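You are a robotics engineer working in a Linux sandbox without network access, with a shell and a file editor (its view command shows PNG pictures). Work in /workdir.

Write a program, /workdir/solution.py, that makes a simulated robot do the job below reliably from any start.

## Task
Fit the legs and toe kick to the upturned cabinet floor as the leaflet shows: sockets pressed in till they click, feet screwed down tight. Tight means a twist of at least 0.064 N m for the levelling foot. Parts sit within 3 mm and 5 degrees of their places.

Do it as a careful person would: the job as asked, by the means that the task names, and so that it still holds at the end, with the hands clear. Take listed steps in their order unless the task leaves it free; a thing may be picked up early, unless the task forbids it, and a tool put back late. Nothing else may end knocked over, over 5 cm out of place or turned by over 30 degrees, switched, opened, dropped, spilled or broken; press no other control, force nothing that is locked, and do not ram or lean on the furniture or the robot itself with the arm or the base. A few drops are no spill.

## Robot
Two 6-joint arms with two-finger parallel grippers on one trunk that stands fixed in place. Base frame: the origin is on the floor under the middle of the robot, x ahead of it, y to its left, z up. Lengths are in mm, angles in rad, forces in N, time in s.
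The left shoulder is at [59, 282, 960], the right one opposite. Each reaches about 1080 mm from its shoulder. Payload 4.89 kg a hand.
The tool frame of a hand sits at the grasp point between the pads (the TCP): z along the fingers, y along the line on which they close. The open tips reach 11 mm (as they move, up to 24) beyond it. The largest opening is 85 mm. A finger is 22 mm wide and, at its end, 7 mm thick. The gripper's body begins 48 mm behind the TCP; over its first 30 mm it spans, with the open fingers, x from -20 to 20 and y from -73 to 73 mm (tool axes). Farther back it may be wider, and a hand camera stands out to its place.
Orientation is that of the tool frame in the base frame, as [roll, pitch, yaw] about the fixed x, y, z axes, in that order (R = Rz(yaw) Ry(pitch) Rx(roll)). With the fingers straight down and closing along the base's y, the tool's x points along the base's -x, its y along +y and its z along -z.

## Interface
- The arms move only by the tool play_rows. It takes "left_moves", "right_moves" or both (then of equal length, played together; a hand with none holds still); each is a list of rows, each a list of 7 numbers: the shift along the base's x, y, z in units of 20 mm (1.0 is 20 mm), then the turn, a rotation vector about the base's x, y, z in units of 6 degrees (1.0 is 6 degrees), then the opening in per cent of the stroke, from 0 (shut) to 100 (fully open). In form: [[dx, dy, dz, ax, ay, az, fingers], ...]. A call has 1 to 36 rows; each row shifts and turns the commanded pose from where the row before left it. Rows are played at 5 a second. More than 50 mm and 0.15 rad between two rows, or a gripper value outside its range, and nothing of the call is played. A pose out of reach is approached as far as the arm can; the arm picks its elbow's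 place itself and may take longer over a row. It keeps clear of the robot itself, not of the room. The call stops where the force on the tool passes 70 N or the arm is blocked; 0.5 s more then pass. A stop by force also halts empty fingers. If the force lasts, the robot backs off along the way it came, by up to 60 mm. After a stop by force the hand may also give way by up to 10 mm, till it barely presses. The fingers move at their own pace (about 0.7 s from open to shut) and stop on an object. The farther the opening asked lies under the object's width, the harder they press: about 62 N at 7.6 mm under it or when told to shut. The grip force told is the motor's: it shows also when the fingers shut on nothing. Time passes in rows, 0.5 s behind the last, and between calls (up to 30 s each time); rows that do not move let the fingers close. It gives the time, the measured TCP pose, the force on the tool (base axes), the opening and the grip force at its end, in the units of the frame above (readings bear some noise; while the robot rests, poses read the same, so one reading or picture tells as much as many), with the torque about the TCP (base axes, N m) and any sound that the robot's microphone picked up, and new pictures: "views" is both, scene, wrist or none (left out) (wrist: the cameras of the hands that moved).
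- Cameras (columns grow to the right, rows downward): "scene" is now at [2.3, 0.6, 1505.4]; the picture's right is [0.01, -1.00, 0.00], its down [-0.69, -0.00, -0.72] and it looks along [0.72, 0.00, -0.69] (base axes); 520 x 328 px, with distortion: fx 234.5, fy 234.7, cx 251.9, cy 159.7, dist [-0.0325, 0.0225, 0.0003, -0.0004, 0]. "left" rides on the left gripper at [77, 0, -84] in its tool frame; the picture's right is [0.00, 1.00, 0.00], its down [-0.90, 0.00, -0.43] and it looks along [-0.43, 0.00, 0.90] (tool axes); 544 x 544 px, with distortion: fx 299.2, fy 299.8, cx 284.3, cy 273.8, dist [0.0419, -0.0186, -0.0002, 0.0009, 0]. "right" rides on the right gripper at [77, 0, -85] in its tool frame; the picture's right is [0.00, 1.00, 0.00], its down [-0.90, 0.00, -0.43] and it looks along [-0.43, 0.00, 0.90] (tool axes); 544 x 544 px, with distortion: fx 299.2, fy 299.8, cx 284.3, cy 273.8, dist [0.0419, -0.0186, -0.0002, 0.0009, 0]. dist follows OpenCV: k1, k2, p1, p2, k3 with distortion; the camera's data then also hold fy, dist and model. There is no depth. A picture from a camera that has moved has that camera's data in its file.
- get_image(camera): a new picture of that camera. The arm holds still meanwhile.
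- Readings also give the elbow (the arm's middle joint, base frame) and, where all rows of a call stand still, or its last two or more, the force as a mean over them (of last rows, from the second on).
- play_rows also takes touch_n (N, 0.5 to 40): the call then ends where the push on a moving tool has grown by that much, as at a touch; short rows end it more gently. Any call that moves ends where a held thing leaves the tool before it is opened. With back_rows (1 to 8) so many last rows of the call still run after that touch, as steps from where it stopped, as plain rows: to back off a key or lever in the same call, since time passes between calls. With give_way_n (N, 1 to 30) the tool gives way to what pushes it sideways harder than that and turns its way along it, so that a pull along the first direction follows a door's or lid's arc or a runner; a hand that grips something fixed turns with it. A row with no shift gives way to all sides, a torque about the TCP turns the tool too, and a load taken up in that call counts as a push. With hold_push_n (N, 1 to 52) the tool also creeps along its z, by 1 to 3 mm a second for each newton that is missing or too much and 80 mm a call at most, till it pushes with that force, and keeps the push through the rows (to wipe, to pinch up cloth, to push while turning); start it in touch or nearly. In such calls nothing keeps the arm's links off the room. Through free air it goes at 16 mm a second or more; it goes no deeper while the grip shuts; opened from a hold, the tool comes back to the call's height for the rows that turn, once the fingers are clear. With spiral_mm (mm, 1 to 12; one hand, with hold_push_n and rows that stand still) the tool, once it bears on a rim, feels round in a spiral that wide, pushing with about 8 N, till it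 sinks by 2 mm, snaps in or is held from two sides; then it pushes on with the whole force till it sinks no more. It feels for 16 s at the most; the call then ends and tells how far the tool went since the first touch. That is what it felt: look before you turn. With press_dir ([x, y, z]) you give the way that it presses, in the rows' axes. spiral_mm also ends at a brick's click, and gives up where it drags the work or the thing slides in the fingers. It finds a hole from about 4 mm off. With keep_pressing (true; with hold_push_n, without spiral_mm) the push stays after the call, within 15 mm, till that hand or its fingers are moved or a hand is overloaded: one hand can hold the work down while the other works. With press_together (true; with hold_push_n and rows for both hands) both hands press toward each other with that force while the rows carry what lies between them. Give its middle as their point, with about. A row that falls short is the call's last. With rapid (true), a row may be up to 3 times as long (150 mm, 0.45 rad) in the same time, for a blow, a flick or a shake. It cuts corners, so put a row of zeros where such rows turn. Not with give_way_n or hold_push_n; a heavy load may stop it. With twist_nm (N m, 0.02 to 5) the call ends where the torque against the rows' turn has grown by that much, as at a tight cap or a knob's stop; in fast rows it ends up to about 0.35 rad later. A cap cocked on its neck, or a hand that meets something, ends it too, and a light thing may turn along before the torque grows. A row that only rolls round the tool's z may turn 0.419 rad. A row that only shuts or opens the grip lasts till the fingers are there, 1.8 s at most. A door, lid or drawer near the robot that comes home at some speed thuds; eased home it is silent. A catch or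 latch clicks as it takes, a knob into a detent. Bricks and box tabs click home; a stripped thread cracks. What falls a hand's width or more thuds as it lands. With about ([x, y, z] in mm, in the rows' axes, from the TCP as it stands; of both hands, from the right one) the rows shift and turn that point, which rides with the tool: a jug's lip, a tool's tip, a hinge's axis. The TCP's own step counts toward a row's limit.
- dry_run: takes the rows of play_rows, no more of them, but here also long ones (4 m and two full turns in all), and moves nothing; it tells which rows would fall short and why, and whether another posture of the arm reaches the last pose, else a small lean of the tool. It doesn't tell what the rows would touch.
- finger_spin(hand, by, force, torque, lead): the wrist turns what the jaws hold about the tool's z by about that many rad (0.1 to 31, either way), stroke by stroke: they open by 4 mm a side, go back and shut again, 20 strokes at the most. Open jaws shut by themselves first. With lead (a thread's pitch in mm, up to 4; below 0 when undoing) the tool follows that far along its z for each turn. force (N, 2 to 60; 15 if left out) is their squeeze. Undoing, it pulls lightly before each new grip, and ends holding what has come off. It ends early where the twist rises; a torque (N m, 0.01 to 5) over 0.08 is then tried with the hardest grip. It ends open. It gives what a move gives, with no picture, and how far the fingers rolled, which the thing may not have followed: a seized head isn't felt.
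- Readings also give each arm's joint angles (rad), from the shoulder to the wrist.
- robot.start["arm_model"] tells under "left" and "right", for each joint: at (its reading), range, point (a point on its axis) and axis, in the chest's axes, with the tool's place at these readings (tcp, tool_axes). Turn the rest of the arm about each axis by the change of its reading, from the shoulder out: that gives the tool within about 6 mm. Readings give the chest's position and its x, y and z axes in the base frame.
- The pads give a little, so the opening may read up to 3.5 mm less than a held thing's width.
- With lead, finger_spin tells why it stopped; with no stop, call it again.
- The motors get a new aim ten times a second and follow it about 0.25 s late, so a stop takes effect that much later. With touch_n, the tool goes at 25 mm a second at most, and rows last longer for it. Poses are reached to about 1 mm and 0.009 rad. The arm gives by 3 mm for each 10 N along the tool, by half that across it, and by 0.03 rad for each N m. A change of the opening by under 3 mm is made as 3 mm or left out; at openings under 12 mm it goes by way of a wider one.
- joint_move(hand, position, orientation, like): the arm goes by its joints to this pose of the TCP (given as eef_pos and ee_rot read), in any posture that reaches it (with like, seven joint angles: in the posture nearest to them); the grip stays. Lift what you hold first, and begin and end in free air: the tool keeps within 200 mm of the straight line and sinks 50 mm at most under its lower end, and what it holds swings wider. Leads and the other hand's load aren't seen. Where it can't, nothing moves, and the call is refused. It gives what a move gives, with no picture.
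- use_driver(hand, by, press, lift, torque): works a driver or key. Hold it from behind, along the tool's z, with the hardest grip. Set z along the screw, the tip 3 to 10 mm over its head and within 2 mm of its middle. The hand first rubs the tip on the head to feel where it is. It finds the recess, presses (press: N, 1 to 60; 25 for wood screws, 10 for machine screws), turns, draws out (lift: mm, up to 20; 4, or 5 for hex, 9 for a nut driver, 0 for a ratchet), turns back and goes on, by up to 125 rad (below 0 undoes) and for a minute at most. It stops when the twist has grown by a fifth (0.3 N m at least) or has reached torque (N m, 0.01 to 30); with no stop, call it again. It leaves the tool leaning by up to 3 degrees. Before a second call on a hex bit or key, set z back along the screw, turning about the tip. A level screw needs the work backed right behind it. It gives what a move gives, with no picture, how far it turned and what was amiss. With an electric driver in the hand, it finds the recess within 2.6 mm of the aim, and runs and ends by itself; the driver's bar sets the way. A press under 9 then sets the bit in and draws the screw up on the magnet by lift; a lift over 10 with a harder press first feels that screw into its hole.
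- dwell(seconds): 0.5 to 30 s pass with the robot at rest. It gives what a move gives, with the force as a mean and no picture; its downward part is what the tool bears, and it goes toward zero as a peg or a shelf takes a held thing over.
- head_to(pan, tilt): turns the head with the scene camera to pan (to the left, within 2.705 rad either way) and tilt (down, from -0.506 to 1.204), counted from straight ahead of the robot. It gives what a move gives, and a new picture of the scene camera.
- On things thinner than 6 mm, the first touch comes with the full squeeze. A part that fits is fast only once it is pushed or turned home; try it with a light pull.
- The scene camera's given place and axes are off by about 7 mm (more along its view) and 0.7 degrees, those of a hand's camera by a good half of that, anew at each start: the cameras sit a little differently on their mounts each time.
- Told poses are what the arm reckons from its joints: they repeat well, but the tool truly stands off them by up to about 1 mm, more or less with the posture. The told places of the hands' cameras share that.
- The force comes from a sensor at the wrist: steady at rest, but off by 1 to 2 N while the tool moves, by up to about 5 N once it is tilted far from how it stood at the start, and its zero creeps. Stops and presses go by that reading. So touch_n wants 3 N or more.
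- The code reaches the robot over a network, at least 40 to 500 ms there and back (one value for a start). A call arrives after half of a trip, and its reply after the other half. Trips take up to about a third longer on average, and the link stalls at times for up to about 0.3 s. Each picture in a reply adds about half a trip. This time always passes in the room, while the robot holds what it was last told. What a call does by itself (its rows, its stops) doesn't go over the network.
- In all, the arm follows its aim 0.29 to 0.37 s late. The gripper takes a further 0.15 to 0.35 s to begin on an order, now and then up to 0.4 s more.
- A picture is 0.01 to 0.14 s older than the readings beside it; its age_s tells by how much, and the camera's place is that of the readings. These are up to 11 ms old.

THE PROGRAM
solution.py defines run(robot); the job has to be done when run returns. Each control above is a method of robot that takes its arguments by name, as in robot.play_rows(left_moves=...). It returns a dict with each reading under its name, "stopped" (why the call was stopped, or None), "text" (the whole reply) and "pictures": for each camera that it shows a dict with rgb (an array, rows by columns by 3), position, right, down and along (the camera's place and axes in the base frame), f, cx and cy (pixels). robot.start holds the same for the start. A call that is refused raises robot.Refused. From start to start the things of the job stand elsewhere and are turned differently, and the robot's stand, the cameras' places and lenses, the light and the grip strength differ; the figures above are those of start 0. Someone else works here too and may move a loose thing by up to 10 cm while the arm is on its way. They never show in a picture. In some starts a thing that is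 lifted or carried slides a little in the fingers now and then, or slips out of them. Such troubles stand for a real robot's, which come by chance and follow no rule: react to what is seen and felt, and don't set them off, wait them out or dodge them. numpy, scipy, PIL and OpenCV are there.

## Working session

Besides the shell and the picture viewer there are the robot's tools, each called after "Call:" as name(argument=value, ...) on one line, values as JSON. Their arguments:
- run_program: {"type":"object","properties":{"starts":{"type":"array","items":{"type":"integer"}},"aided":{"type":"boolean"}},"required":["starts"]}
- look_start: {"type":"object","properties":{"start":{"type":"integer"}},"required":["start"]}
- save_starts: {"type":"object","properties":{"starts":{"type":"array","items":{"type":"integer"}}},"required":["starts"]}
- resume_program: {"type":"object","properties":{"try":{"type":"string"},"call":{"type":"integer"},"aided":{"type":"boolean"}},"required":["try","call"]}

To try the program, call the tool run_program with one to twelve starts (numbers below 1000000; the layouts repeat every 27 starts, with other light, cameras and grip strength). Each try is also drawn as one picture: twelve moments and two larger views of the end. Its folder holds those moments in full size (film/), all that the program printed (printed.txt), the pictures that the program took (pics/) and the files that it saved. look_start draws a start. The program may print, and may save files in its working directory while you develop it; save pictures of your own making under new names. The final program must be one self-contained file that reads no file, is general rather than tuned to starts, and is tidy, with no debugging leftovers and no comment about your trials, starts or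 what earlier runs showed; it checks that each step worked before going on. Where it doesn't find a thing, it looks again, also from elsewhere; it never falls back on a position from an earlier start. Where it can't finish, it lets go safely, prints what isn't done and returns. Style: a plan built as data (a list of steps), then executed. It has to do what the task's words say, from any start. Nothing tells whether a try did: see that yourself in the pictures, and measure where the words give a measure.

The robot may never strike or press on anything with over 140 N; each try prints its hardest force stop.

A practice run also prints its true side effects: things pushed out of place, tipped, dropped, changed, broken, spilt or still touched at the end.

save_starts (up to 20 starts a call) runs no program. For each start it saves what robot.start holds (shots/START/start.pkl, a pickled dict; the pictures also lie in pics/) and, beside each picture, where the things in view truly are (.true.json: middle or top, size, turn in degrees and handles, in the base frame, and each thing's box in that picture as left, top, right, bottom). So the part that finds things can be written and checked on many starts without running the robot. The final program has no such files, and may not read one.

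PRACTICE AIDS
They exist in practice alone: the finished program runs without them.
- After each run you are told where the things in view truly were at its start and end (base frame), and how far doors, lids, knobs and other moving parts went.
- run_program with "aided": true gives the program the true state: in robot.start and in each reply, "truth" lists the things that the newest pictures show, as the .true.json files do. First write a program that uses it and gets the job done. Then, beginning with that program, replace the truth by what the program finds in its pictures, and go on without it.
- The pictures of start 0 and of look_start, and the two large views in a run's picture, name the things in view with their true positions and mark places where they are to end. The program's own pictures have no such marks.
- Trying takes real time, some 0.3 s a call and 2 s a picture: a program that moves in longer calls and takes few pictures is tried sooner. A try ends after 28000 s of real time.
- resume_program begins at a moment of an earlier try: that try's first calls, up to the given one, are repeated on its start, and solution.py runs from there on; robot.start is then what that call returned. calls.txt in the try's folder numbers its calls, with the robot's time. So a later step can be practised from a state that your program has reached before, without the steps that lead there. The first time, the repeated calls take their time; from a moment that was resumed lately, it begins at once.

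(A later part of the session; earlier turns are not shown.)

```bash
cd /workdir && cat dev/geo0.py && cat dev/fit1.py && cat dev/cal1.py
```

```text
import pickle,cv2,math,numpy as np
from scipy.optimize import least_squares
from scipy.spatial.transform import Rotation as Rot
from scipy import ndimage as ndi
def unit(v): return v/np.maximum(np.linalg.norm(v,axis=-1,keepdims=True),1e-12)
def ring(r,z,n=36,x=0,y=0):
    a=np.arange(n)*2*np.pi/n; return np.c_[x+r*np.cos(a),y+r*np.sin(a),np.full(n,float(z))]
def hexring(af,z,n=36):
    a=np.arange(n)*2*np.pi/n; r=af/2/np.cos((a+np.pi/6)%(np.pi/3)-np.pi/6)
    return np.c_[r*np.cos(a),r*np.sin(a),np.full(n,float(z))]
def hex6(af,z):
    a=(np.arange(6)+.5)*np.pi/3; r=af/np.sqrt(3); return np.c_[r*np.cos(a),r*np.sin(a),np.full(6,float(z))]
def rect(x0,x1,y0,y1,z): return np.array([[x0,y0,z],[x1,y0,z],[x1,y1,z],[x0,y1,z]],float)
def solid(*rings):
    cap=lambda r:np.tile(r.mean(0),(len(r),1))
    return np.array([cap(rings[0]),*rings,cap(rings[-1])])
def box(x0,x1,y0,y1,z0,z1): return solid(rect(x0,x1,y0,y1,z0),rect(x0,x1,y0,y1,z1))
class Mesh:
    def __init__(s,solids,like=None):
        Q=[];E=[];FF=[];k=0
        for S in solids:
            m,n=len(S)-1,S.shape[1]; N=np.roll(S,-1,1)
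            Q.append(np.stack([S[:-1],N[:-1],N[1:],S[1:]],2).reshape(-1,4,3))
            f=k+np.arange(m*n).reshape(m,n); k+=m*n
            E.append(np.stack([S[:-1],S[1:]],2).reshape(-1,2,3)); FF.append(np.c_[np.roll(f,1,1).ravel(),f.ravel()])
            E.append(np.stack([S[:-1],N[:-1]],2).reshape(-1,2,3)); FF.append(np.c_[np.roll(f,1,0).ravel(),f.ravel()])
        s.Q=Q=np.vstack(Q);E=np.vstack(E);FF=np.vstack(FF)
        s.N=unit(np.cross(Q[:,2]-Q[:,0],Q[:,3]-Q[:,1])); s.C=Q.mean(1)
        L=np.linalg.norm(E[:,1]-E[:,0],axis=1); cs=(s.N[FF[:,0]]*s.N[FF[:,1]]).sum(1)
        if like is None:
            cnt=np.where((L>0.3)&(cs<0.9999),np.maximum(1,np.round(L/2.0)),0).astype(int)
            s.e=np.repeat(np.arange(len(E)),cnt); s.u=np.concatenate([(np.arange(c)+.5)/c for c in cnt if c])
        else: s.e,s.u=like.e,like.u
        s.P=E[s.e,0]+(E[s.e,1]-E[s.e,0])*s.u[:,None]; s.T=unit(E[s.e,1]-E[s.e,0]); s.F=FF[s.e]; s.crease=cs[s.e]<0.9
        s.In=np.cross(s.N[:,None],np.roll(Q,-1,1)-Q); s.In0=(s.In*Q).sum(2)
    def hidden(s,c,P):
        fr=((c-s.C)*s.N).sum(1)>0
        N,In,In0=s.N[fr],s.In[fr],s.In0[fr]
        D=P-c; den=D@N.T; t=((s.C[fr]-c)*N).sum(1)/np.where(abs(den)<1e-9,-1e-9,den)
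        hit=(t>0)&(t<1-0.4/np.linalg.norm(D,axis=1)[:,None])
        for k in range(4): hit&=(In[:,k]@c-In0[:,k])+t*(D@In[:,k].T)>=-1e-6
        return hit.any(1)
    def visible(s,c):
        fr=(((c-s.C)*s.N).sum(1)>0)[s.F]
        i=np.flatnonzero((fr[:,0]!=fr[:,1])|(s.crease&fr[:,0]))
        return i[~s.hidden(c,s.P[i])]
class View:
    def __init__(s,pic,d=np.zeros(6)):
        R=np.array([pic['right'],pic['down'],pic['along']]).T
        u,_,vt=np.linalg.svd(R); R=u@vt
        s.R=R@Rot.from_rotvec(d[3:]).as_matrix(); s.c=pic['position']+R@d[:3]; s.pic=pic
        s.im=cv2.GaussianBlur(pic['rgb'].astype(np.float32),(0,0),0.7)
    def proj(s,P):
        pic=s.pic;q=(P-s.c)@s.R
        x,y=q[...,0]/q[...,2],q[...,1]/q[...,2]; k1,k2,p1,p2,k3=pic['dist']; r2=x*x+y*y
        g=1+k1*r2+k2*r2*r2
        return np.stack([pic['f']*(x*g+2*p1*x*y+p2*(r2+2*x*x))+pic['cx'],pic['fy']*(y*g+p1*(r2+2*y*y)+2*p2*x*y)+pic['cy']],-1)
    def edges(s,P,T,reach):
        uv=s.proj(P); t=unit(s.proj(P+T*0.1)-uv); n=np.c_[-t[:,1],t[:,0]]
        o=np.arange(-reach-1,reach+1.01,0.5); prof=0
        for a in (-1.5,0,1.5):
            xy=(uv[:,None]+a*t[:,None]+o[:,None]*n[:,None]).astype(np.float32)
            prof=prof+cv2.remap(s.im,xy[...,0],xy[...,1],cv2.INTER_CUBIC)/3
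        g=np.linalg.norm(prof[:,2:]-prof[:,:-2],axis=2); o=o[1:-1]
        pk=(g[:,1:-1]>=g[:,:-2])&(g[:,1:-1]>g[:,2:])
        sc=pk*np.sqrt(g[:,1:-1])*np.exp(-0.5*(o[1:-1]/(0.6*reach))**2); k=sc.argmax(1)+1; r=np.arange(len(k))
        a,b,c=g[r,k-1],g[r,k],g[r,k+1]; off=o[k]+0.25*(a-c)/np.minimum(a-2*b+c,-1e-6)
        w=np.clip((b-3)/10,0,1)*(sc.max(1)>0)
        off=np.where(w>0,off,0)
        return uv+off[:,None]*n,n,w
def pose(x):
    return Rot.from_rotvec(x[3:6]).as_matrix(),x[:3]
def fitdims(make,dims,free,groups,iters=(10,8,6,4,3,2,2,2),tiltfree=False,shift=0.4):
    """groups: list of (views,[x,y,z,rx,ry,rz])"""
    nv=sum(len(g[0]) for g in groups)
    x=np.r_[[dims[k] for k in free],np.concatenate([g[1] for g in groups]),np.zeros(2*nv)].astype(float); nf=len(free); x0=x.copy(); no=nf+6*len(groups)
    D=lambda x:{**dims,**dict(zip(free,x[:nf]))}
    for reach in iters:
        M=Mesh(make(**D(x))); obs=[]; vi=0
        for gi,(views,_) in enumerate(groups):
            R,t=pose(x[nf+6*gi:])
            for v in views:
                i=M.visible((v.c-t)@R); q,n,w=v.edges(M.P[i]@R.T+t+v.R[:,:2]@x[no+2*vi:no+2*vi+2],M.T[i]@R.T,reach); obs.append((gi,vi,v,i,q,n,w)); vi+=1
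        def res(x):
            m=Mesh(make(**D(x)),M); out=[]
            for gi,vi,v,i,q,n,w in obs:
                R,t=pose(x[nf+6*gi:]); out.append(w*((v.proj(m.P[i]@R.T+t+v.R[:,:2]@x[no+2*vi:no+2*vi+2])-q)*n).sum(1))
            e=np.concatenate(out); k=reach/5; e=np.sign(e)*k*np.sqrt(np.log1p((e/k)**2))
            return np.r_[e,(x[:no]-x0[:no])*0.05,x[no:]*1.5/shift]
        r=least_squares(res,x,max_nfev=10,x_scale='jac'); x=r.x
    print({k:round(float(v),2) for k,v in D(x).items()},'shifts',x[no:].round(1),'med',np.median(abs(r.fun)).round(2))
    ims=[];vi=0;M=Mesh(make(**D(x)))
    for gi,(views,_) in enumerate(groups):
        R,t=pose(x[nf+6*gi:]); print('  pose',t.round(2),np.degrees(Rot.from_matrix(R).as_euler('xyz')).round(1))
        for v in views:
            i=M.visible((v.c-t)@R); ims.append(overlay(v,v.proj(M.P[i]@R.T+t+v.R[:,:2]@x[no+2*vi:no+2*vi+2]))); vi+=1
    return ims
def overlay(v,uv,size=380,gam=0.7,half=None):
    c=(uv.min(0)+uv.max(0))/2; h=half or np.ptp(uv,axis=0).max()/2+10; k=size/(2*h)
    A=np.array([[-k,0,size/2+k*c[0]],[0,-k,size/2+k*c[1]]])
    im=cv2.warpAffine((255*(v.pic['rgb'][...,::-1]/255.)**gam).astype(np.uint8),A,(size,size),flags=cv2.INTER_CUBIC)
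    for p in uv@A[:,:2].T+A[:,2]: cv2.circle(im,(int(p[0]*8),int(p[1]*8)),8,(0,255,0),-1,cv2.LINE_AA,3)
    return im
def sheet(ims,cols,name='/workdir/v.png'):
    ims=list(ims)
    while len(ims)%cols: ims.append(np.zeros_like(ims[0]))
    cv2.imwrite(name,np.vstack([np.hstack(ims[i:i+cols]) for i in range(0,len(ims),cols)]))
from geo0 import *
S=pickle.load(open('../runs/005_start0/shots.pkl','rb'))
dl=np.r_[-0.94,-0.01,0.83,np.radians([.23,.35,-.07])]; dr=np.r_[-2.95,-3.66,-3.65,np.radians([.45,.28,.65])]
def socket(a,b,t,r,h,af): return [box(-a,a,-b,b,0,t),solid(ring(r,t),ring(r,h),hexring(af,h),hexring(af,t+2))]
def clip(ri,ro,h,nw,nh,y0,y1,w,h1,h2,w2,y2,y3):
    return [np.array([ring(ri,0),ring(ro,0),ring(ro,h),ring(ri,h),ring(ri,0)]),box(-nw,nw,-y0,-ro+2.5,0,nh),solid(rect(-w,w,-y1,-y0,0),rect(-w,w,-y1,-y0,h1),rect(-w2,w2,-y3,-y2,h2))]
def foot(r1,r2,h1,h2): return [solid(ring(r1,0),ring(r1,h1),ring(r2,h1),ring(r2,h2))]
def leg(af,h1,r,h2,rt,h3): return [solid(hex6(af,0),hex6(af,h1)),solid(ring(r,h1),ring(r,h2),ring(rt,h2),ring(rt,h3))]
ims=fitdims(socket,dict(a=30,b=24,t=5,r=19,h=30,af=25),'a b t r h af'.split(),[([View(S[f'sock{i}'],dl) for i in range(4)],[710,205,760,0,0,-np.pi/2])])
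d=dict(ri=16.5,ro=21,h=14,nw=11,nh=7,y0=30,y1=35,w=12,h1=25,h2=34,w2=7,y2=32,y3=33.5)
ims+=fitdims(clip,d,list(d),[([View(S[f'clip{i}'],dl) for i in range(4)],[930,300,750,0,0,-np.pi/2])])
d=dict(r1=19,r2=25,h1=28,h2=36)
ims+=fitdims(foot,d,list(d),[([View(S[f'foot{i}'],dr) for i in range(3)],[658,-243,750,0,0,0])])[:2]
d=dict(af=24,h1=18,r=16,h2=68,rt=13,h3=85)
ims+=fitdims(leg,d,list(d),[([View(S[f'leg{i}'],dr) for i in range(1,4)],[787,-392,750,0,0,np.radians(-100)])])[:2]
sheet(ims,4)
import pickle,cv2,numpy as np
from scipy.optimize import least_squares
from scipy.spatial.transform import Rotation as Rot
S=pickle.load(open('runs/005_start0/shots.pkl','rb'))
def cam(pic,d=np.zeros(6)):
    R=np.array([pic['right'],pic['down'],pic['along']]).T
    u,_,vt=np.linalg.svd(R); R=u@vt
    return R@Rot.from_rotvec(d[3:]).as_matrix(), pic['position']+R@d[:3]
def proj(pic,P,d=np.zeros(6),di=np.zeros(4)):
    R,c=cam(pic,d); q=(np.atleast_2d(P)-c)@R
    x,y=q[:,0]/q[:,2],q[:,1]/q[:,2]; k1,k2,p1,p2,k3=pic['dist']; r2=x*x+y*y
    g=1+(k1+di[3])*r2+k2*r2*r2
    return np.c_[(pic['f']+di[0])*(x*g+2*p1*x*y+p2*(r2+2*x*x))+pic['cx']+di[1],(pic['fy']+di[0])*(y*g+p1*(r2+2*y*y)+2*p2*x*y)+pic['cy']+di[2]]
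H=np.array([[x,-20+y,768] for x in (817,925) for y in (-126,-94,94,126)],float)
if __name__=='__main__':
  for side in ('left','right'):
    obs=[]
    for i in range(9):
        pic=S[f'{side}cal{i}']; g=pic['rgb'][...,0].astype(np.float32)
        bg=cv2.medianBlur(pic['rgb'][...,0].copy(),41).astype(np.float32)
        dark=1-g/np.maximum(bg,1)
        n,lab,st,ce=cv2.connectedComponentsWithStats((dark>0.3).astype(np.uint8))
        uv=proj(pic,H)
        for j in range(8):
            dd=np.linalg.norm(ce-uv[j],axis=1); dd[(st[:,4]<30)|(st[:,4]>400)]=99
            k=dd.argmin()
            if dd[k]<14 and 20<ce[k].min() and ce[k].max()<524:
                m=cv2.dilate((lab==k).astype(np.uint8),np.ones((3,3)))>0
                w=np.clip((dark-0.1)/0.4,0,1)*m; yy,xx=np.mgrid[:544,:544]
                obs.append((i,j,(w*xx).sum()/w.sum(),(w*yy).sum()/w.sum()))
    for intr in (0,1):
        def res(x):
            P=x[6:30].reshape(8,3)
            return np.concatenate([proj(S[f'{side}cal{i}'],P[j],x[:6],x[30:]*intr)[0]-[u,v] for i,j,u,v in obs])
        r=least_squares(res,np.r_[np.zeros(6),H.ravel(),np.zeros(4)],loss='soft_l1',f_scale=0.3,x_scale='jac')
        print(side,len(obs),'rms',np.sqrt(np.mean(r.fun**2)).round(2),np.median(abs(r.fun)).round(2),r.x[:3].round(2),np.degrees(r.x[3:6]).round(2),r.x[30:].round(3)); print(r.x[6:30].reshape(8,3).round(2).T)
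        if not intr:
            e=r.fun.reshape(-1,2); ii=np.array([o[0] for o in obs])
            print([(int((ii==i).sum()),*e[ii==i].mean(0).round(2).tolist()) for i in range(9) if (ii==i).any()])
```

View /workdir/start0/pics/000_scene.png

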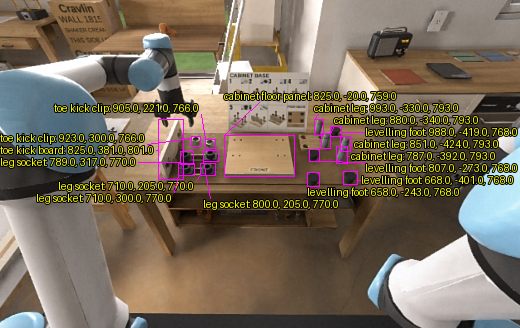

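```bash
cd /workdir && cat dump.py && python dump.py $(seq 0 26) | cut -c1-400 | head -150; cat dev/show.py; cat dev/e5.py
```

```text
import json,pickle,sys
for i in map(int,sys.argv[1:]):
    s=pickle.load(open(f'shots/{i}/start.pkl','rb'))
    T={}
    for c in ('scene','left','right'):
        for t in json.load(open(f'shots/{i}/pics/000_{c}.true.json'))['things']:
            T[(t['name'],tuple(t['centre']))]=t
    print('==',i,'L',[round(v) for v in s['left_eef_pos']],'R',[round(v) for v in s['right_eef_pos']], s['head pan, tilt'])
    last=None
    for k in sorted(T):
        t=T[k]
        if k[0]!=last: print('\n  ' if last else '  ',k[0].split()[-1],end=': ',sep='')
        last=k[0]
        print('(%d,%d,%d y%d%s)'%(*t['centre'],t['yaw'],' t%d'%t['tilt'] if t['tilt'] else ''),end=' ')
    print()
== 0 L [717, 282, 1008] R [408, -593, 1008] [0.007, 0.761]
  panel: (825,-20,759 y-90) 
  leg: (787,-392,793 y-100) (851,-424,793 y47) (880,-340,793 y-90) (993,-330,793 y96) 
  socket: (710,205,770 y-90) (710,300,770 y-90) (789,317,770 y-157) (800,205,770 y-90) 
  foot: (658,-243,768 y33) (668,-401,768 y-179) (807,-273,768 y-12) (988,-419,768 y2) 
  board: (825,381,801 y180) 
  clip: (905,221,766 y-52) (923,300,766 y-90) 
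== 1 L [596, 386, 1019] R [541, -145, 1090] [-0.019, 0.798]
  panel: (775,30,759 y-90) 
  leg: (830,-290,793 y-90) (835,-348,793 y64) (906,-386,793 y-95) (938,-218,793 y-173) 
  socket: (612,253,770 y-12 t1) (660,350,770 y-90) (768,481,760 y-177) (776,246,770 y0 t2) 
  foot: (652,-291,768 y44) (737,-383,768 y-40) (738,-176,768 y-3) (946,-287,768 y-126) 
  board: (775,431,801 y180) 
  clip: (856,249,766 y66) (938,324,766 y-107) 
== 2 L [594, 303, 1012] R [591, -221, 1078] [-0.037, 0.78]
  panel: (775,-20,759 y-90) 
  leg: (830,-340,793 y-90) (845,-207,792 y5) (905,-381,793 y52) (997,-297,756 y-100 t90) 
  socket: (616,296,770 y3 t1) (660,205,770 y-90) (728,316,770 y-4 t3) (974,292,760 y120 t26) 
  foot: (605,-385,768 y111) (640,-214,768 y-166) (766,-369,768 y5) (777,-221,768 y-59) 
  board: (775,381,801 y180) 
  clip: (846,215,766 y-111) (877,282,766 y80) 
== 3 L [638, 315, 1015] R [399, -588, 1002] [0.0, 0.756]
  leg: (782,-399,793 y31) (908,-433,793 y-62) (915,-378,793 y59) (921,-214,792 y42) 
  socket: (674,189,770 y-127 t2) (710,300,770 y-90) (800,205,770 y-90) (800,300,770 y-90) 
  foot: (659,-240,768 y-172) (708,-411,768 y-14) (730,-315,768 y88) (790,-250,768 y-90) 
  board: (825,381,801 y180) 
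  clip: (890,199,766 y32) (1005,228,765 y100 t18) 
== 4 L [680, 352, 1064] R [566, -238, 995] [-0.054, 0.789]
  panel: (775,-70,759 y-90) 
  leg: (733,-489,793 y160) (799,-466,793 y172) (830,-390,793 y-90) (992,-468,756 y-89 t90) 
  socket: (660,155,770 y-90) (660,250,770 y-90) (750,250,770 y-90) (826,139,769 y-26) 
  foot: (615,-473,768 y95) (634,-312,768 y-66) (775,-392,768 y-177) (780,-313,768 y175) 
  board: (775,331,801 y180) 
  clip: (861,393,762 y-19 t11) (945,256,766 y-81) 
== 5 L [518, 214, 1088] R [406, -609, 997] [-0.07, 0.651]
  leg: (740,-390,793 y179) (886,-429,793 y-36) (944,-263,792 y-10) (1090,-432,756 y-94 t90) 
  socket: (710,155,770 y-90) (727,246,770 y-171) (800,155,770 y-90) (815,240,770 y44) 
  foot: (670,-303,768 y93) (684,-459,768 y-143) (818,-302,768 y-152) (820,-463,768 y92) 
  board: (825,331,801 y180) 
  clip: (943,278,766 y-95) (957,148,766 y-136) 
== 6 L [626, 306, 1066] R [583, -213, 1080] [-0.059, 0.726]
  panel: (825,-70,759 y-90) 
  leg: (688,-448,793 y141) (880,-390,793 y-90) (900,-439,793 y-9) (951,-253,792 y-105) 
  socket: (710,155,770 y-90) (710,250,770 y-90) (800,250,770 y-90) (866,155,769 y-21) 
  foot: (678,-361,768 y-19) (790,-300,768 y-90) (814,-466,768 y28) (1015,-397,764 y113 t21) 
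  board: (825,331,801 y180) 
  clip: (965,216,766 y95) (973,131,766 y-179) 
== 7 L [687, 261, 996] R [642, -266, 1092] [-0.009, 0.785]
  panel: (775,-70,759 y-90) 
  leg: (641,-318,793 y-177) (792,-361,793 y-15) (900,-454,793 y-23) (942,-325,793 y111) 
  socket: (660,250,770 y-90) (675,168,770 y33) (750,250,770 y-90) (770,162,770 y-135) 
  foot: (716,-402,768 y64) (728,-485,768 y27) (756,-268,768 y32) (819,-449,768 y-176) 
  board: (775,331,801 y180) 
  clip: (876,137,766 y101) (946,265,766 y-46) 
== 8 L [532, 178, 1077] R [385, -621, 1021] [-0.093, 0.757]
  leg: (818,-483,793 y71) (830,-390,793 y-90) (834,-264,792 y159) (921,-465,793 y124) 
  socket: (660,155,770 y-90) (660,250,770 y-90) (750,155,770 y-90) (750,250,770 y-90) 
  foot: (631,-475,768 y59) (644,-375,768 y-117) (727,-434,768 y153) (968,-349,763 y-139 t18) 
  board: (775,331,801 y180) 
  clip: (859,144,766 y-60) (957,227,765 y43 t19) 
== 9 L [613, 257, 1040] R [542, -284, 1057] [-0.073, 0.747]
  panel: (775,-70,759 y-90) 
  leg: (659,-394,793 y41) (692,-480,793 y38) (759,-453,793 y-167) (830,-390,793 y-90) 
  socket: (648,169,770 y178) (660,250,770 y-90) (729,138,770 y-10 t3) (775,252,770 y-1 t3) 
  foot: (686,-269,768 y116) (724,-370,768 y10) (864,-467,768 y95) (966,-464,764 y169 t20) 
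  board: (775,331,801 y180) 
  clip: (850,163,766 y-93) (927,270,766 y-176) 
== 10 L [512, 228, 1084] R [574, -210, 1084] [-0.014, 0.759]
  leg: (770,-308,793 y-99) (804,-378,793 y25) (830,-290,793 y-90) (1019,-263,756 y87 t90) 
  socket: (660,255,770 y-90) (660,350,770 y-90) (750,255,770 y-90) (750,350,770 y-90) 
  foot: (613,-227,768 y-22) (696,-223,768 y-1) (709,-382,768 y-71) (884,-381,768 y-147) 
  board: (775,431,801 y180) 
  clip: (839,246,766 y-88) (872,332,766 y-33) 
== 11 L [529, 184, 1091] R [622, -348, 1050] [-0.082, 0.771]
  panel: (775,-70,759 y-90) 
  leg: (607,-302,793 y177) (793,-392,793 y-44) (912,-263,792 y-60) (939,-321,793 y-41) 
  socket: (617,222,769 y81 t26) (697,125,769 y66 t26) (750,250,770 y-90) (792,136,770 y162 t1) 
  foot: (637,-441,768 y-91) (714,-369,768 y87) (742,-265,768 y-158) (885,-483,768 y-56) 
  board: (775,331,801 y180) 
  clip: (873,250,766 y-90) (901,133,766 y137) 
== 12 L [702, 378, 1041] R [637, -286, 1094] [-0.019, 0.763]
  hinge: (732,742,835 y179) 
  leg: (712,-364,793 y31) (843,-413,793 y13) (931,-256,792 y164) (971,-444,793 y-103) 
  socket: (667,254,769 y55 t26) (684,144,770 y164 t3) (800,250,770 y-90) (1011,256,760 y-86) 
  foot: (659,-288,768 y71) (679,-472,768 y8) (756,-480,768 y48) (817,-268,768 y49) 
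  board: (825,331,801 y180) 
  clip: (892,148,766 y-33) (924,231,766 y144) 
== 13 L [593, 236, 1035] R [551, -260, 1095] [0.099, 0.651]
  panel: (825,-20,759 y-90) 
  leg: (654,-346,793 y99) (880,-340,793 y-90) (915,-408,793 y103) (1079,-357,756 y-95 t90) 
  socket: (710,300,770 y-52) (751,207,769 y-96 t26) (800,300,770 y-90) (867,194,769 y-102) 
  foot: (713,-252,768 y136) (749,-438,768 y-178) (799,-321,768 y-48) (924,-196,768 y1) 
  board: (825,381,801 y180) 
  clip: (764,434,762 y-91 t17) (962,300,766 y-144) 
== 14 L [573, 271, 1040] R [598, -220, 1004] [0.079, 0.789]
  panel: (775,30,759 y-90) 
  leg: (779,-232,793 y21) (830,-290,793 y-90) (836,-380,793 y55) (841,-164,792 y27) 
  socket: (587,184,760 y90 t26) (660,255,770 y-90) (660,350,770 y-90) (759,367,770 y-87) 
  foot: (631,-202,768 y1) (686,-362,768 y-160) (711,-250,768 y149) (965,-338,764 y171 t22) 
  board: (775,431,801 y180) 
  clip: (912,329,766 y-21) (917,225,766 y57) 
== 15 L [552, 226, 1001] R [534, -264, 1032] [-0.11, 0.78]
  panel: (775,-70,759 y-90) 
  leg: (679,-460,793 y160) (824,-425,793 y145) (1020,-392,756 y-89 t90) 
  board: (775,-70,756 y-90) 
  socket: (610,159,769 y59 t26) (650,276,770 y-7) (735,157,770 y156) (750,250,770 y-90) 
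  foot: (655,-390,768 y-90) (655,-300,768 y-90) (740,-390,768 y-90) (752,-299,768 y133) 
  board: (775,331,801 y180) 
  clip: (852,174,766 y-29) (950,248,766 y-29) 
== 16 L [532, 286, 1049] R [528, -189, 1028] [-0.068, 0.763]
  panel: (825,-20,759 y-90) 
  leg: (682,-336,793 y108) (798,-241,793 y-103) (848,-424,793 y134) (880,-340,793 y-90) 
  socket: (680,177,769 y-72 t26) (710,300,770 y-90) (823,275,770 y-9 t3) (894,180,769 y148) 
  foot: (656,-415,768 y-179) (728,-424,768 y-164) (961,-431,768 y-168) (995,-350,768 y-107) 
  board: (825,381,801 y180) 
  clip: (798,433,763 y-87 t17) (980,293,766 y91) 
== 17 L [592, 354, 1006] R [417, -569, 1102] [0.014, 0.794]
  panel: (775,30,759 y-90) 
  leg: (830,-290,793 y-90) (900,-200,793 y-90) (943,-351,793 y68) (1020,-246,756 y97 t90) 
  socket: (588,343,765 y111 t50) (660,255,770 y-90) (772,289,770 y38 t4) (959,359,764 y62 t23) 
  foot: (631,-344,768 y131) (653,-243,768 y-158) (741,-235,768 y-171) (860,-375,768 y-74) 
  board: (775,431,801 y180) 
  clip: (862,336,766 y56) (873,255,766 y-90) 
== 18 L [640, 304, 1007] R [619, -133, 1024] [0.045, 0.745]
  panel: (825,30,759 y-90) 
  leg: (698,-368,793 y-78) (836,-357,793 y163) (880,-290,793 y-90) (945,-354,793 y-134) 
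  socket: (660,237,769 y106 t2) (710,350,770 y-90) (753,264,770 y156) (786,351,770 y4) 
  foot: (672,-178,768 y67) (757,-282,768 y-86) (763,-390,768 y116) (798,-160,768 y-172) 
  board: (825,431,801 y180) 
  clip: (897,252,766 y-26) (1014,365,763 y-69 t14) 
== 19 L [634, 256, 1010] R [648, -164, 1005] [-0.002, 0.78]
  panel: (775,-20,759 y-90) 
  leg: (645,-314,793 y118) (796,-217,792 y-141) (830,-340,793 y-90) (890,-202,792 y-94) 
  socket: (605,220,765 y179 t18) (750,205,770 y-90) (750,300,770 y-90) (944,287,769 y-103) 
  foot: (646,-402,768 y85) (734,-436,768 y-72) (747,-336,768 y-143) (929,-430,768 y-12) 
  board: (775,381,801 y180) 
  clip: (873,300,766 y-90) (897,176,766 y117) 
== 20 L [527, 193, 1090] R [616, -203, 1097] [-0.115, 0.792]
  panel: (775,-70,759 y-90) 
  leg: (752,-360,793 y68) (830,-390,793 y-90) (873,-452,793 y-2) (875,-262,792 y60) 
  socket: (605,253,769 y123 t26) (735,140,770 y154) (790,238,770 y-40 t2) (925,133,769 y-88) 
  foot: (655,-300,768 y-90) (661,-450,768 y92) (747,-425,768 y-162) (758,-296,768 y179) 
  board: (775,331,801 y180) 
  clip: (589,152,763 y-9 t22) (919,271,766 y-100) 
== 21 L [580, 342, 1092] R [620, -250, 1023] [-0.03, 0.785]
  panel: (775,-20,759 y-90) 
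  leg: (674,-398,793 y70) (830,-340,793 y-90) (874,-214,792 y49) (915,-395,793 y146) 
  socket: (615,239,770 y-20 t1) (750,300,770 y-90) (766,208,770 y131) (869,200,769 y-7) 
  foot: (604,-254,768 y-70) (605,-420,768 y-122) (745,-438,768 y125) (846,-417,768 y-1) 
  board: (775,381,801 y180) 
import sys,pickle,cv2,numpy as np
# usage: show.py run scale cols name...
run,scale,cols=sys.argv[1],float(sys.argv[2]),int(sys.argv[3])
import glob
d=glob.glob(f'/workdir/runs/{run}*')[0]
S=pickle.load(open(d+'/shots.pkl','rb'))
names=sys.argv[4:] or list(S)
ims=[]
for n in names:
    im=np.ascontiguousarray(S[n]['rgb'][::-1,::-1,::-1])
    im=cv2.resize(im,None,fx=scale,fy=scale,interpolation=cv2.INTER_CUBIC)
    cv2.putText(im,n,(5,20),0,0.7,(0,255,255),2)
    ims.append(im)
while len(ims)%cols: ims.append(np.zeros_like(ims[0]))
cv2.imwrite('/workdir/v.png',np.vstack([np.hstack(ims[i:i+cols]) for i in range(0,len(ims),cols)]))
def reachable(A, p, yaw, lean=0):
    while lean < 45 and ik(A.side, np.array(p, float), tool(yaw, lean))[1] < 12: lean += 5
    return tool(yaw, lean)
def run(robot):
    L, Rr = Arm(robot, 'left'), Arm(robot, 'right')
    things = {}
    def snap(A, name):
        r = shot(A, name)
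        for t in r['truth']: things[(t['name'], tuple(t['centre']))] = t
    for A, sg in ((L, 1), (Rr, -1)):
        for i, yaw in enumerate((0, -90, 90)):
            A.go([780, sg * 70, 950], tool(sg * yaw), step=48, turn=0.14 if i == 0 else 0.4, hold=1); snap(A, A.side + 'cal%d' % i)
        for i, (x, y, lean) in enumerate(((690, 250, 0), (690, 450, 0), (920, 440, 15), (910, 240, 15))):
            A.go([x, sg * y, 960], tool(0, lean), step=48, hold=1); snap(A, A.side + 'sur%d' % i)
        kinds = ('leg socket', 'toe kick clip') if sg > 0 else ('cabinet leg', 'levelling foot')
        todo = [t for t in things.values() if t['name'] in kinds]
        todo.sort(key=lambda t: -(t['tilt'] + 20 * (t['centre'][2] < 762) + 3 * ('clip' in t['name'])))
        for i, t in enumerate(sorted(todo[:4 if sg > 0 else 2], key=lambda t: -t['centre'][0])):
            x, y, z = t['centre']
            R = reachable(A, [x - 20, y, 885], 0)
            p = np.array([x, y, z]) - R[:, 2] * (885 - z) / -R[2, 2]
            A.go(p, R, step=48, hold=1); snap(A, A.side + 'near%d' % i)
        A.go([600, sg * 380, 980], DOWN, step=48)
    pickle.dump(list(things.values()), open('things.pkl', 'wb'))
```

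```bash
cd /workdir && python dev/show.py 008_start17 0.9 4 leftsur0 leftsur1 leftsur2 leftsur3 rightsur0 rightsur1 rightsur2 rightsur3 leftcal0 leftcal1 leftnear0 rightnear0 && python - <<'E'
import pickle
s=pickle.load(open('shots/0/start.pkl','rb'))
print(list(s.keys()))
print({k:(v if k!='rgb' else v.shape) for k,v in s['pictures']['left'].items()})
print(s['arm_model'])
print(s['text'])
E
```

```text
['stopped', 'text', 'clock', 'left_eef_pos', 'left_ee_rot', 'left_force', 'left_torque', 'left_grip_width', 'left_grip_force', 'left_joint angles', 'left_elbow', 'right_eef_pos', 'right_ee_rot', 'right_force', 'right_torque', 'right_grip_width', 'right_grip_force', 'right_joint angles', 'right_elbow', 'chest position', 'chest axes', 'head pan, tilt', 'pictures', 'arm_model']
{'position': array([ 640.3,  281.9, 1092.6]), 'right': array([-5.e-04,  1.e+00,  6.e-04]), 'down': array([9.035e-01, 2.000e-04, 4.286e-01]), 'along': array([ 4.286e-01,  7.000e-04, -9.035e-01]), 'f': 299.2, 'cx': 284.3, 'cy': 273.8, 'fy': 299.8, 'dist': array([ 0.0419, -0.0186, -0.0002,  0.0009,  0.    ]), 'model': 'radial', 'age_s': 0.037, 'rgb': (544, 544, 3)}
{'left': {'at': [0.00454, 0.43092, 0.0, 1.38736, 1.81828, 1.57062, 0.00401], 'range': [[-2.96706, 2.96706], [-1.65806, 1.95477], [0.0, 0.0], [0.03491, 2.86234], [-1.15192, 4.76475], [-2.96706, 2.96706], [-3.05433, 3.05433]], 'point': [[60.0, 420.0, 0.0], [59.4, 282.0, 0.0], [59.4, 282.0, 0.0], [237.5, 412.2, 386.1], [617.6, 410.5, 290.1], [617.0, 283.5, 290.1], [717.0, 283.0, 190.1]], 'axis': [[0.0, 0.0, -1.0], [0.0046, 1.0, 0.0], [0.0, 0.0, 0.0], [0.0046, 1.0, 0.0], [-0.0046, -1.0, 0.0], [1.0, -0.0046, 0.0], [0.0, 0.0002, 1.0]], 'slides': [False, False, False, False, False, False, False], 'tcp': [717.0, 283.0, 48.1], 'tool_axes': [[-1.0, 0.0005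, 0.0], [0.0005, 1.0, -0.0002], [0.0, -0.0002, -1.0]]}, 'right': {'at': [-0.81088, -0.25604, 0.0, 2.1389, 1.88094, 1.57149, -0.81158], 'range': [[-2.96706, 2.96706], [-1.65806, 1.95477], [0.0, 0.0], [0.03491, 2.86234], [-1.15192, 4.76475], [-2.96706, 2.96706], [-3.05433, 3.05433]], 'point': [[60.0, -420.0, 0.0], [160.0, -324.9, 0.0], [160.0, -324.9, 0.0], [-9.1, -337.1, 411.1], [247.9, -607.6, 290.8], [340.0, -520.1, 290.8], [408.7, -592.5, 190.6]], 'axis': [[0.0, 0.0, 1.0], [0.7248, 0.6889, 0.0], [0.0, 0.0, 0.0], [0.7248, 0.6889, 0.0], [-0.7248, -0.6889, 0.0], [-0.6889, 0.7248, 0.0019], [-0.0018, 0.0009, -1.0]], 'slides': [False, False, False, False, False, False, False], 'tcp': [408.4, -592.3, 48.6], 'tool_axes': [[-1.0, -0.0007, 0.0018], [-0.0007, 1.0, 0.0009], [-0.0018, 0.0009, -1.0]]}}
clock: 0.0
left_eef_pos: [717.3, 282.5, 1008.1]
left_ee_rot: [3.141, 0.0, 3.14]
left_force: [0.0, 0.0, 0.0]
left_torque: [0.0, 0.0, 0.0]
left_grip_width: 85.2
left_grip_force: 0.0
left_joint angles: [0.005, 0.431, 0.0, 1.388, 1.819, 1.571, 0.003]
left_elbow: [238.0, 411.9, 1345.9]
right_eef_pos: [408.2, -592.6, 1008.4]
right_ee_rot: [3.14, -0.002, 3.142]
right_force: [0.0, 0.0, 0.0]
right_torque: [0.0, 0.0, 0.0]
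right_grip_width: 85.2
right_grip_force: 0.1
right_joint angles: [-0.812, -0.257, 0.0, 2.138, 1.881, 1.571, -0.812]
right_elbow: [-9.1, -337.2, 1371.0]
chest position: [-0.0, 0.0, 960.0]
chest axes: [[1.0, -0.0004, 0.0], [0.0004, 1.0, 0.0], [0.0, 0.0, 1.0]]
head pan, tilt: [0.007, 0.761]
```

View /workdir/v.png

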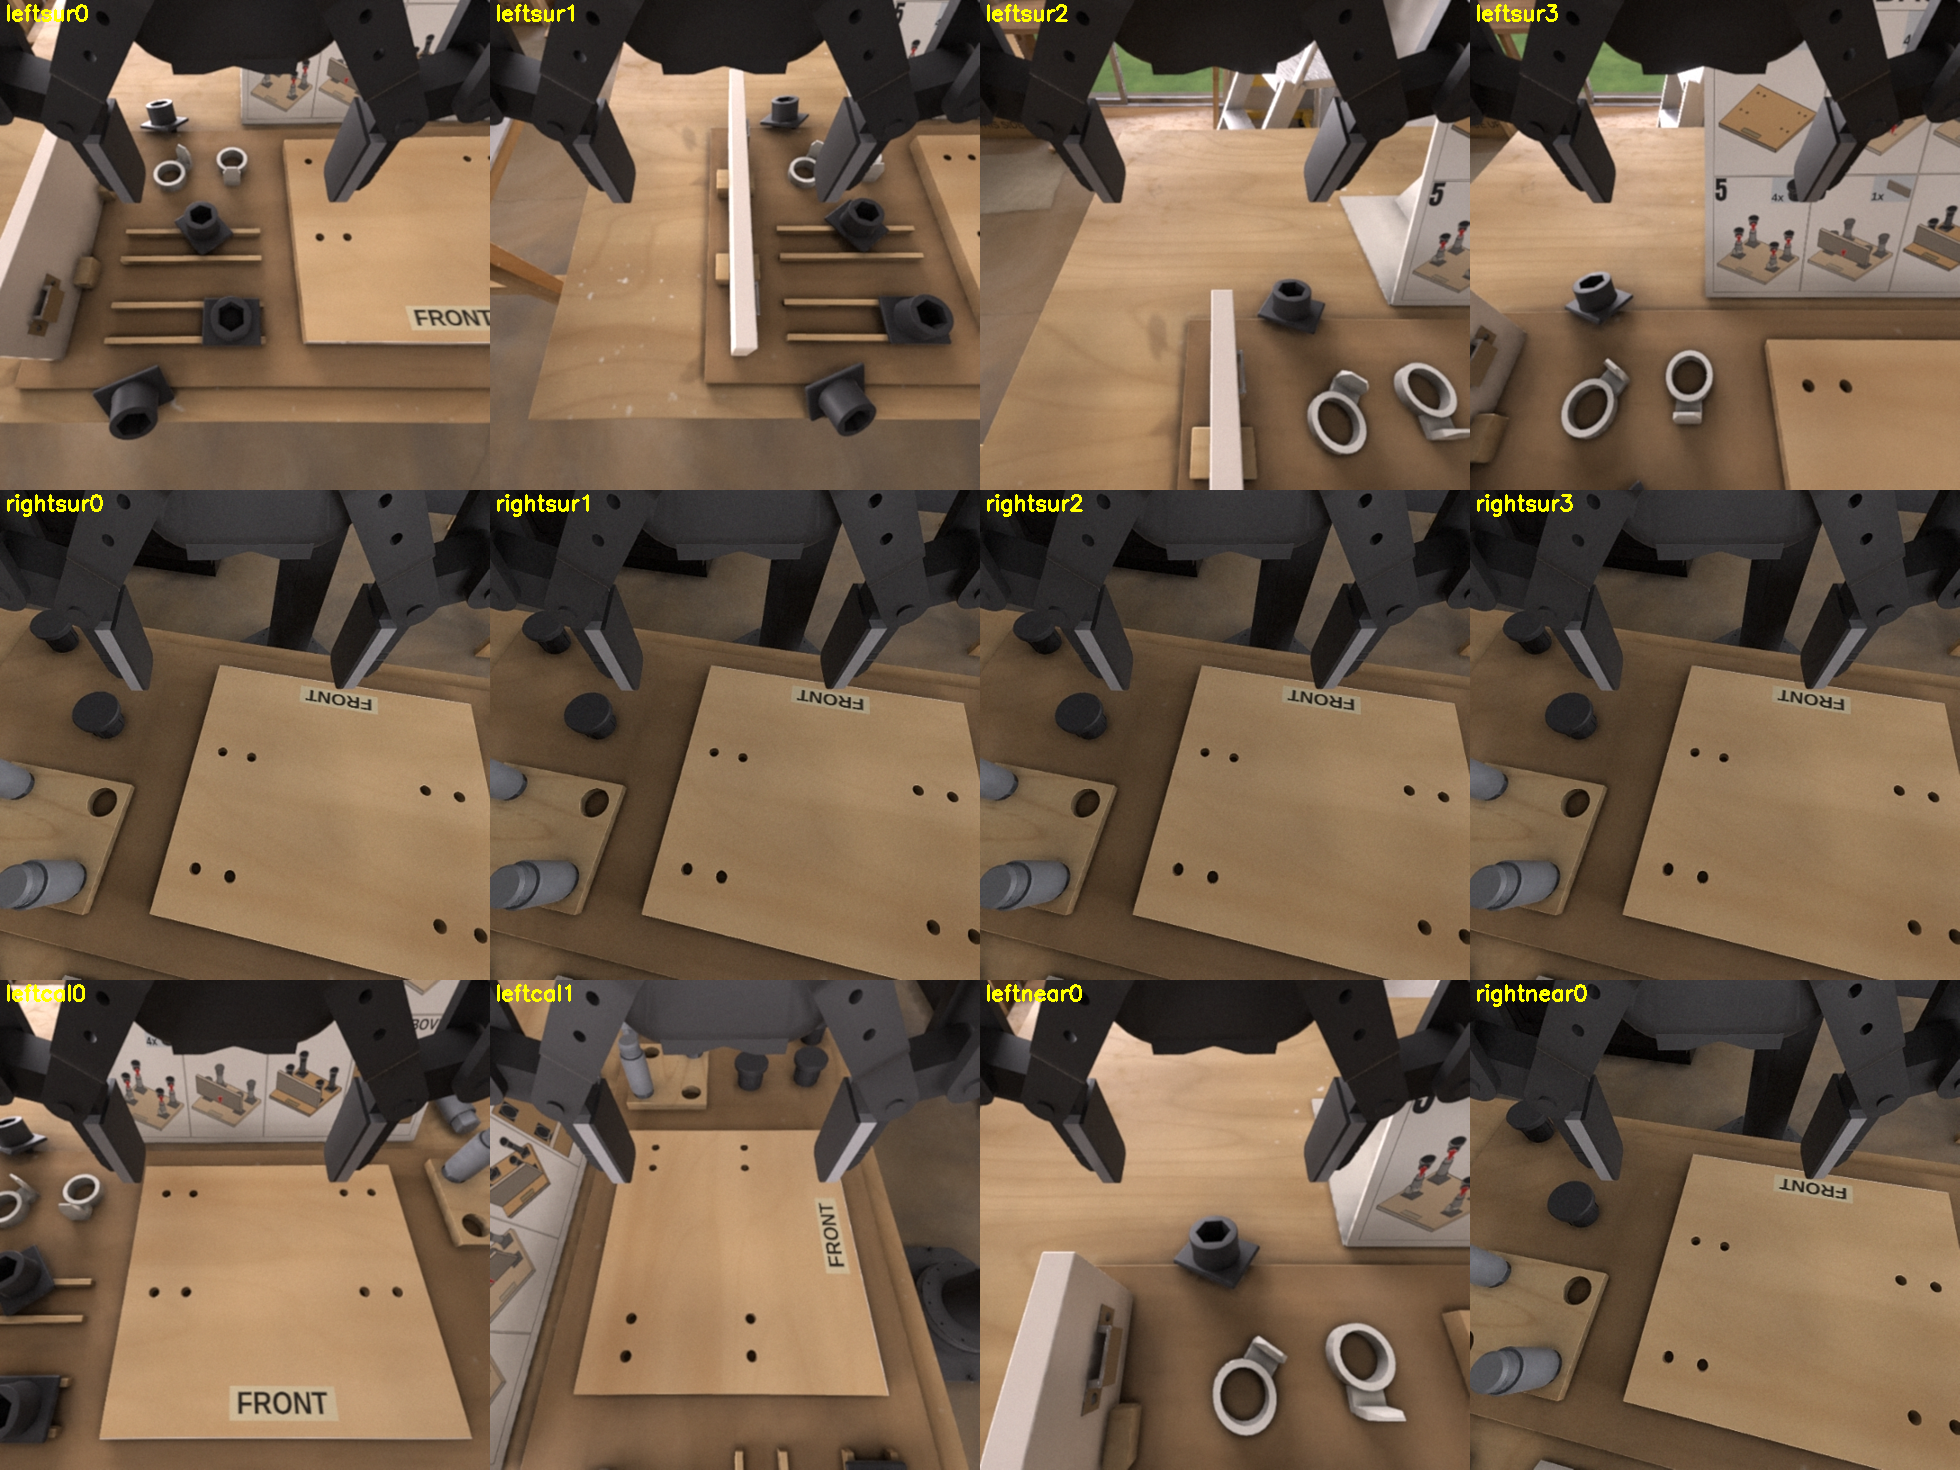

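```bash
cd /workdir && python - <<'E'
import pickle
for r in ('006_start0','007_start0','009_start0','004_start0'):
    try:
        S=pickle.load(open(f'runs/{r}/shots.pkl','rb'))
        print(r,[(k,S[k].get('w')) for k in S])
    except Exception as e: print(r,e)
E
cat runs/007_start0/printed.txt | cut -c1-220 | head -120
```

```text
006_start0 [('held', 36.0), ('side0', 85.2), ('side1', 85.2), ('side2', 85.2), ('side3', 85.2), ('side4', 85.2), ('over', 36.0), ('in', 36.0), ('after', 60.0), ('after2', 85.2)]
007_start0 [('over85', 36.0), ('after', 60.0), ('over-125', 41.6), ('leg-125', 32.0), ('legin-125', 51.2), ('leg85', 32.0), ('legin85', 51.2), ('clip85', 42.0), ('clipon85', 59.6), ('clip-125', 41.2), ('clipon-125', 59.6), ('foot', 48.8), ('foot1', 48.8), ('foot2', 48.8), ('spun0', 71.2), ('spun1', 71.6), ('spun2', 71.2)]
009_start0 [('foot', 49.2)]
004_start0 [('leaf0', None), ('leaf1', None), ('leaf2', None), ('leaf3', None), ('leaf4', None), ('leaf5', None), ('leaf6', None), ('panel', None), ('sock', None), ('clip', None), ('board', None), ('board1', None), ('board2', None), ('r0', None), ('r1', None), ('r2', None)]
grip t=8.8 p [709.7 204.2 793.3] rv [-0.1  0.  -0. ] F [-0.2  0.1  0.4] T [-0.02 -0.02  0.02] w 36.0 59.5 None {}
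[([806.0, 85.0, 793.0], -90.0, 0)]
push45 t=34.8 p [804.7  85.8 804.8] rv [-0.3 -0.1  0.5] F [-3.3  1.1  6.5] T [-0.14 -0.02 -0.37] w 36.0 60.6 None {}
   >> the left tool went since the first touch: [-0.4, 0.9, -2.9] ['the left tool went since the first touch']
eased t=35.8 p [804.7  85.7 804.8] rv [-0.2 -0.1  0.2] F [-1.5  0.6  3.2] T [-0.15 -0.01 -0.06] w 36.0 60.7 None {}
[([805.0, 86.0, 782.0], -90.0, 0)]
grip t=48.6 p [710.1 300.2 792.8] rv [ -3.  -11.7 -29.9] F [-0.6 -0.2 -0.2] T [ 0.03 -0.11  0.04] w 41.6 60.5 None {}
[([805.0, -126.0, 793.0], -90.0, 0)]
push45 t=63.5 p [ 803.4 -126.5  799. ] rv [ -3.1 -12.3 -29.9] F [-3.8 -0.2  0.9] T [-0.25 -0.18  0.02] w 41.6 60.5 stopped in row 9 (left hand): it sank and bears again, or is held from two sides; the commanded pose is n
   >> the left tool went since the first touch: [-1.7, -1.2, -10.8] | heard: snap | stopped in row 9 (left hand): it sank and bears again, or is held from two sides; the commanded pose is now the measured one ['the left 
eased t=64.5 p [ 803.4 -126.5  799. ] rv [ -3.1 -12.3 -29.9] F [-1.  -0.7  0.6] T [0.13 0.01 0.1 ] w 41.6 60.2 None {}
[([804.0, -126.0, 778.0], -90.0, 0)]
grip t=85.4 p [ 787.2 -391.8  815.5] rv [-0.1 -0.2 -9.8] F [-0.2  0.5  0.8] T [-0.05 -0.05  0.01] w 32.0 62.2 None {}
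[([805.0, -125.0, 844.0], -91.0, 0), ([804.0, -126.0, 778.0], -90.0, 0)]
touch t=93.6 p [ 805.1 -124.9  860.6] rv [ 0.   0.1 -0.2] F [-1.1 -0.6  0. ] T [ 0.01 -0.05  0.01] w 32.0 61.5 stopped in row 5 (right hand): the force on the tool changed by as much as was asked; the commanded pose now 
push8 t=97.1 p [ 803.9 -125.6  844. ] rv [-0.3 -0.2 -0.3] F [-0.4  0.1  1.3] T [-0.03 -0.08  0.02] w 32.0 61.8 stopped in row 9 (right hand): it sank and bears again, or is held from two sides; the commanded pose is now 
   >> the right tool went since the first touch: [-1.1, -0.3, -16.0] | stopped in row 9 (right hand): it sank and bears again, or is held from two sides; the commanded pose is now the measured one ['the right tool went s
push20 t=99.8 p [ 804.1 -125.6  843.9] rv [-0.2 -0.2 -0.2] F [-4.  -2.2 19.5] T [0.08 0.2  0.05] w 32.0 61.7 None {}
push35 t=102.3 p [ 804.3 -125.5  843.8] rv [-0.2 -0.4 -0.2] F [-8.6 -3.7 34.5] T [-0.1   0.31  0.04] w 32.0 61.6 None {}
eased t=103.3 p [ 803.7 -125.8  843.9] rv [-0.1 -0.7 -0.3] F [ 4.3  1.8 14. ] T [0.   0.   0.01] w 32.0 62.2 None {}
[([803.0, -126.0, 821.0], -91.0, 0), ([804.0, -126.0, 778.0], -90.0, 0)]
grip t=116.1 p [ 879.8 -340.   814.6] rv [ 0.  -0.1  0.2] F [0.  0.6 0.4] T [-0.1  -0.02  0.01] w 32.0 61.7 None {}
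[([805.0, 85.0, 845.0], -91.0, 0), ([805.0, 84.0, 782.0], -90.0, 0)]
touch t=126.7 p [805.   84.9 847.8] rv [-0.2 -0.1 -0.3] F [-1.3  0.5  0.7] T [-0.12 -0.15  0.02] w 32.0 61.7 stopped in row 9 (right hand): the force on the tool changed by as much as was asked; the commanded pose now li
push8 t=144.1 p [806.1  85.9 846.7] rv [-0.6  0.3 -0.2] F [-3.1 -4.2  7.8] T [-0.47  0.29  0.04] w 32.0 61.6 None {}
   >> the right tool went since the first touch: [1.2, 1.0, -0.7] ['the right tool went since the first touch']
push20 t=146.7 p [806.1  85.8 846.6] rv [-0.6  0.1 -0.3] F [-3.4 -4.3 19.4] T [-0.56  0.35  0.02] w 32.0 61.7 None {}
push35 t=149.3 p [806.1  85.5 842.8] rv [-0.3 -0.1 -0.3] F [ -8.7 -10.7  35.1] T [-0.41  0.37  0.02] w 32.0 62.4 None {'heard': 'snap'}
   >> heard: snap ['heard']
eased t=150.3 p [805.7  85.3 843. ] rv [-0.1 -0.5 -0.3] F [ 3.3  0.1 15. ] T [-0.02 -0.01  0.03] w 32.0 61.7 None {}
[([806.0, 85.0, 821.0], -91.0, 0), ([806.0, 85.0, 778.0], -91.0, 0)]
grip t=169.9 p [930.1 300.1 775.6] rv [-0.1 -0.1 -0.2] F [ 0.2 -0.3  0.8] T [0.03 0.03 0.03] w 42.0 60.8 None {}
[([798.0, 85.0, 885.0], -89.0, 0)]
touch t=181.7 p [805.4  84.8 824. ] rv [0.1 0.2 0.4] F [-0.3  0.   0.7] T [ 0.   -0.06  0.01] w 42.0 60.9 stopped in row 19 (left hand): the force on the tool changed by as much as was asked; the commanded pose now lies 
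push8 t=199.1 p [806.6  87.  823.8] rv [0.1 0.2 0.1] F [-7.1 -2.6  9. ] T [0.06 0.06 0.08] w 42.0 60.1 None {}
   >> the left tool went since the first touch: [1.3, 2.1, -0.3] ['the left tool went since the first touch']
push20 t=201.7 p [807.   86.7 823.8] rv [0.1 0.2 0.1] F [-10.4   0.1  21. ] T [0.   0.27 0.06] w 42.0 60.8 None {}
eased t=202.7 p [806.1  86.9 823.8] rv [ 0.1 -0.1  0.1] F [ 0.5 -1.6  7.2] T [-0.08  0.    0.  ] w 42.0 60.3 None {}
[([799.0, 87.0, 815.0], -89.0, 0)]
grip t=215.2 p [909.5 225.5 775.5] rv [  2.8 -14.6  18. ] F [-0.6  0.3 -0.6] T [-0.04 -0.09  0.01] w 41.2 61.2 None {}
[([799.0, -125.0, 886.0], -90.0, 1)]
touch t=225.2 p [ 804.8 -124.8  872.4] rv [ -2.7 -14.8 -19.9] F [-0.7  0.3 -0.9] T [-0.05 -0.13  0.04] w 41.2 61.0 stopped in row 8 (left hand): the force on the tool changed by as much as was asked; the commanded pose n
push8 t=245.6 p [ 803.9 -123.6  823.6] rv [ -3.2 -15.2 -20.1] F [-4.9 -4.9  9.5] T [ 0.06 -0.06  0.13] w 40.8 58.1 None {}
   >> the left tool went since the first touch: [-0.6, 1.4, -1.0] ['the left tool went since the first touch']
push20 t=248.2 p [ 804.1 -123.6  823.5] rv [ -3.  -15.5 -19.4] F [-5.7 -3.9 20.8] T [-0.01  0.13  0.02] w 40.8 58.7 None {}
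eased t=249.2 p [ 803.9 -123.7  823.5] rv [ -2.9 -15.6 -19.5] F [ 0.8 -3.4  8.9] T [-0.14 -0.22  0.08] w 40.8 58.8 None {}
[([798.0, -124.0, 815.0], -93.0, 0)]
grip t=268.9 p [ 806.3 -272.8  788.5] rv [ 0.   0.1 -0. ] F [0.  0.7 1. ] T [-0.09  0.02  0.01] w 48.8 60.5 None {}
[([806.0, -125.0, 888.0], -12.0, 0)]
touch t=277.9 p [ 804.7 -124.5  895.2] rv [-0.1 -0.1  0. ] F [-0.9  0.   1.1] T [-0.04  0.04  0.01] w 48.8 60.9 stopped in row 10 (right hand): the force on the tool changed by as much as was asked; the commanded pose no
[([805.0, -125.0, 875.0], -12.0, 0)]
push6 t=280.7 p [ 804.9 -124.5  895.2] rv [-0.1 -0.1  0. ] F [-1.7  0.1  6.6] T [-0.11  0.15  0.02] w 48.8 60.4 None {}
[([805.0, -125.0, 875.0], -12.0, 0)]
spin t=336.8 p [ 804.5 -125.1  893.9] rv [ 0.2 -0.8 32.7] F [-0.4  0.6  0.2] T [-0.09 -0.05  0.01] w 71.2 0.1 None {}
   >> fingers rolled: 12.008 | strokes: 6 ['fingers rolled', 'strokes']
[([805.0, -125.0, 869.0], 22.0, 0)]
spin t=379.5 p [ 803.  -125.5  892.3] rv [ 0.1 -1.3 30. ] F [-0.9  0.4 -0.4] T [-0.08 -0.13  0.01] w 71.6 0.1 the twist at the wrist rose to the torque asked for {}
   >> fingers rolled: 7.103 | strokes: 5 | stopped: the twist at the wrist rose to the torque asked for ['fingers rolled', 'strokes']
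[([804.0, -126.0, 866.0], -28.0, 0)]
spin t=393.6 p [ 802.6 -125.1  892.8] rv [ 0.2 -1.3 24.5] F [ 0.4  0.8 -0.3] T [-0.12  0.06  0.  ] w 71.2 0.1 the twist at the wrist rose to the torque asked for {}
   >> fingers rolled: 0.017 | strokes: 2 | stopped: the twist at the wrist rose to the torque asked for ['fingers rolled', 'strokes']
[([803.0, -125.0, 866.0], -30.0, 0)]
```

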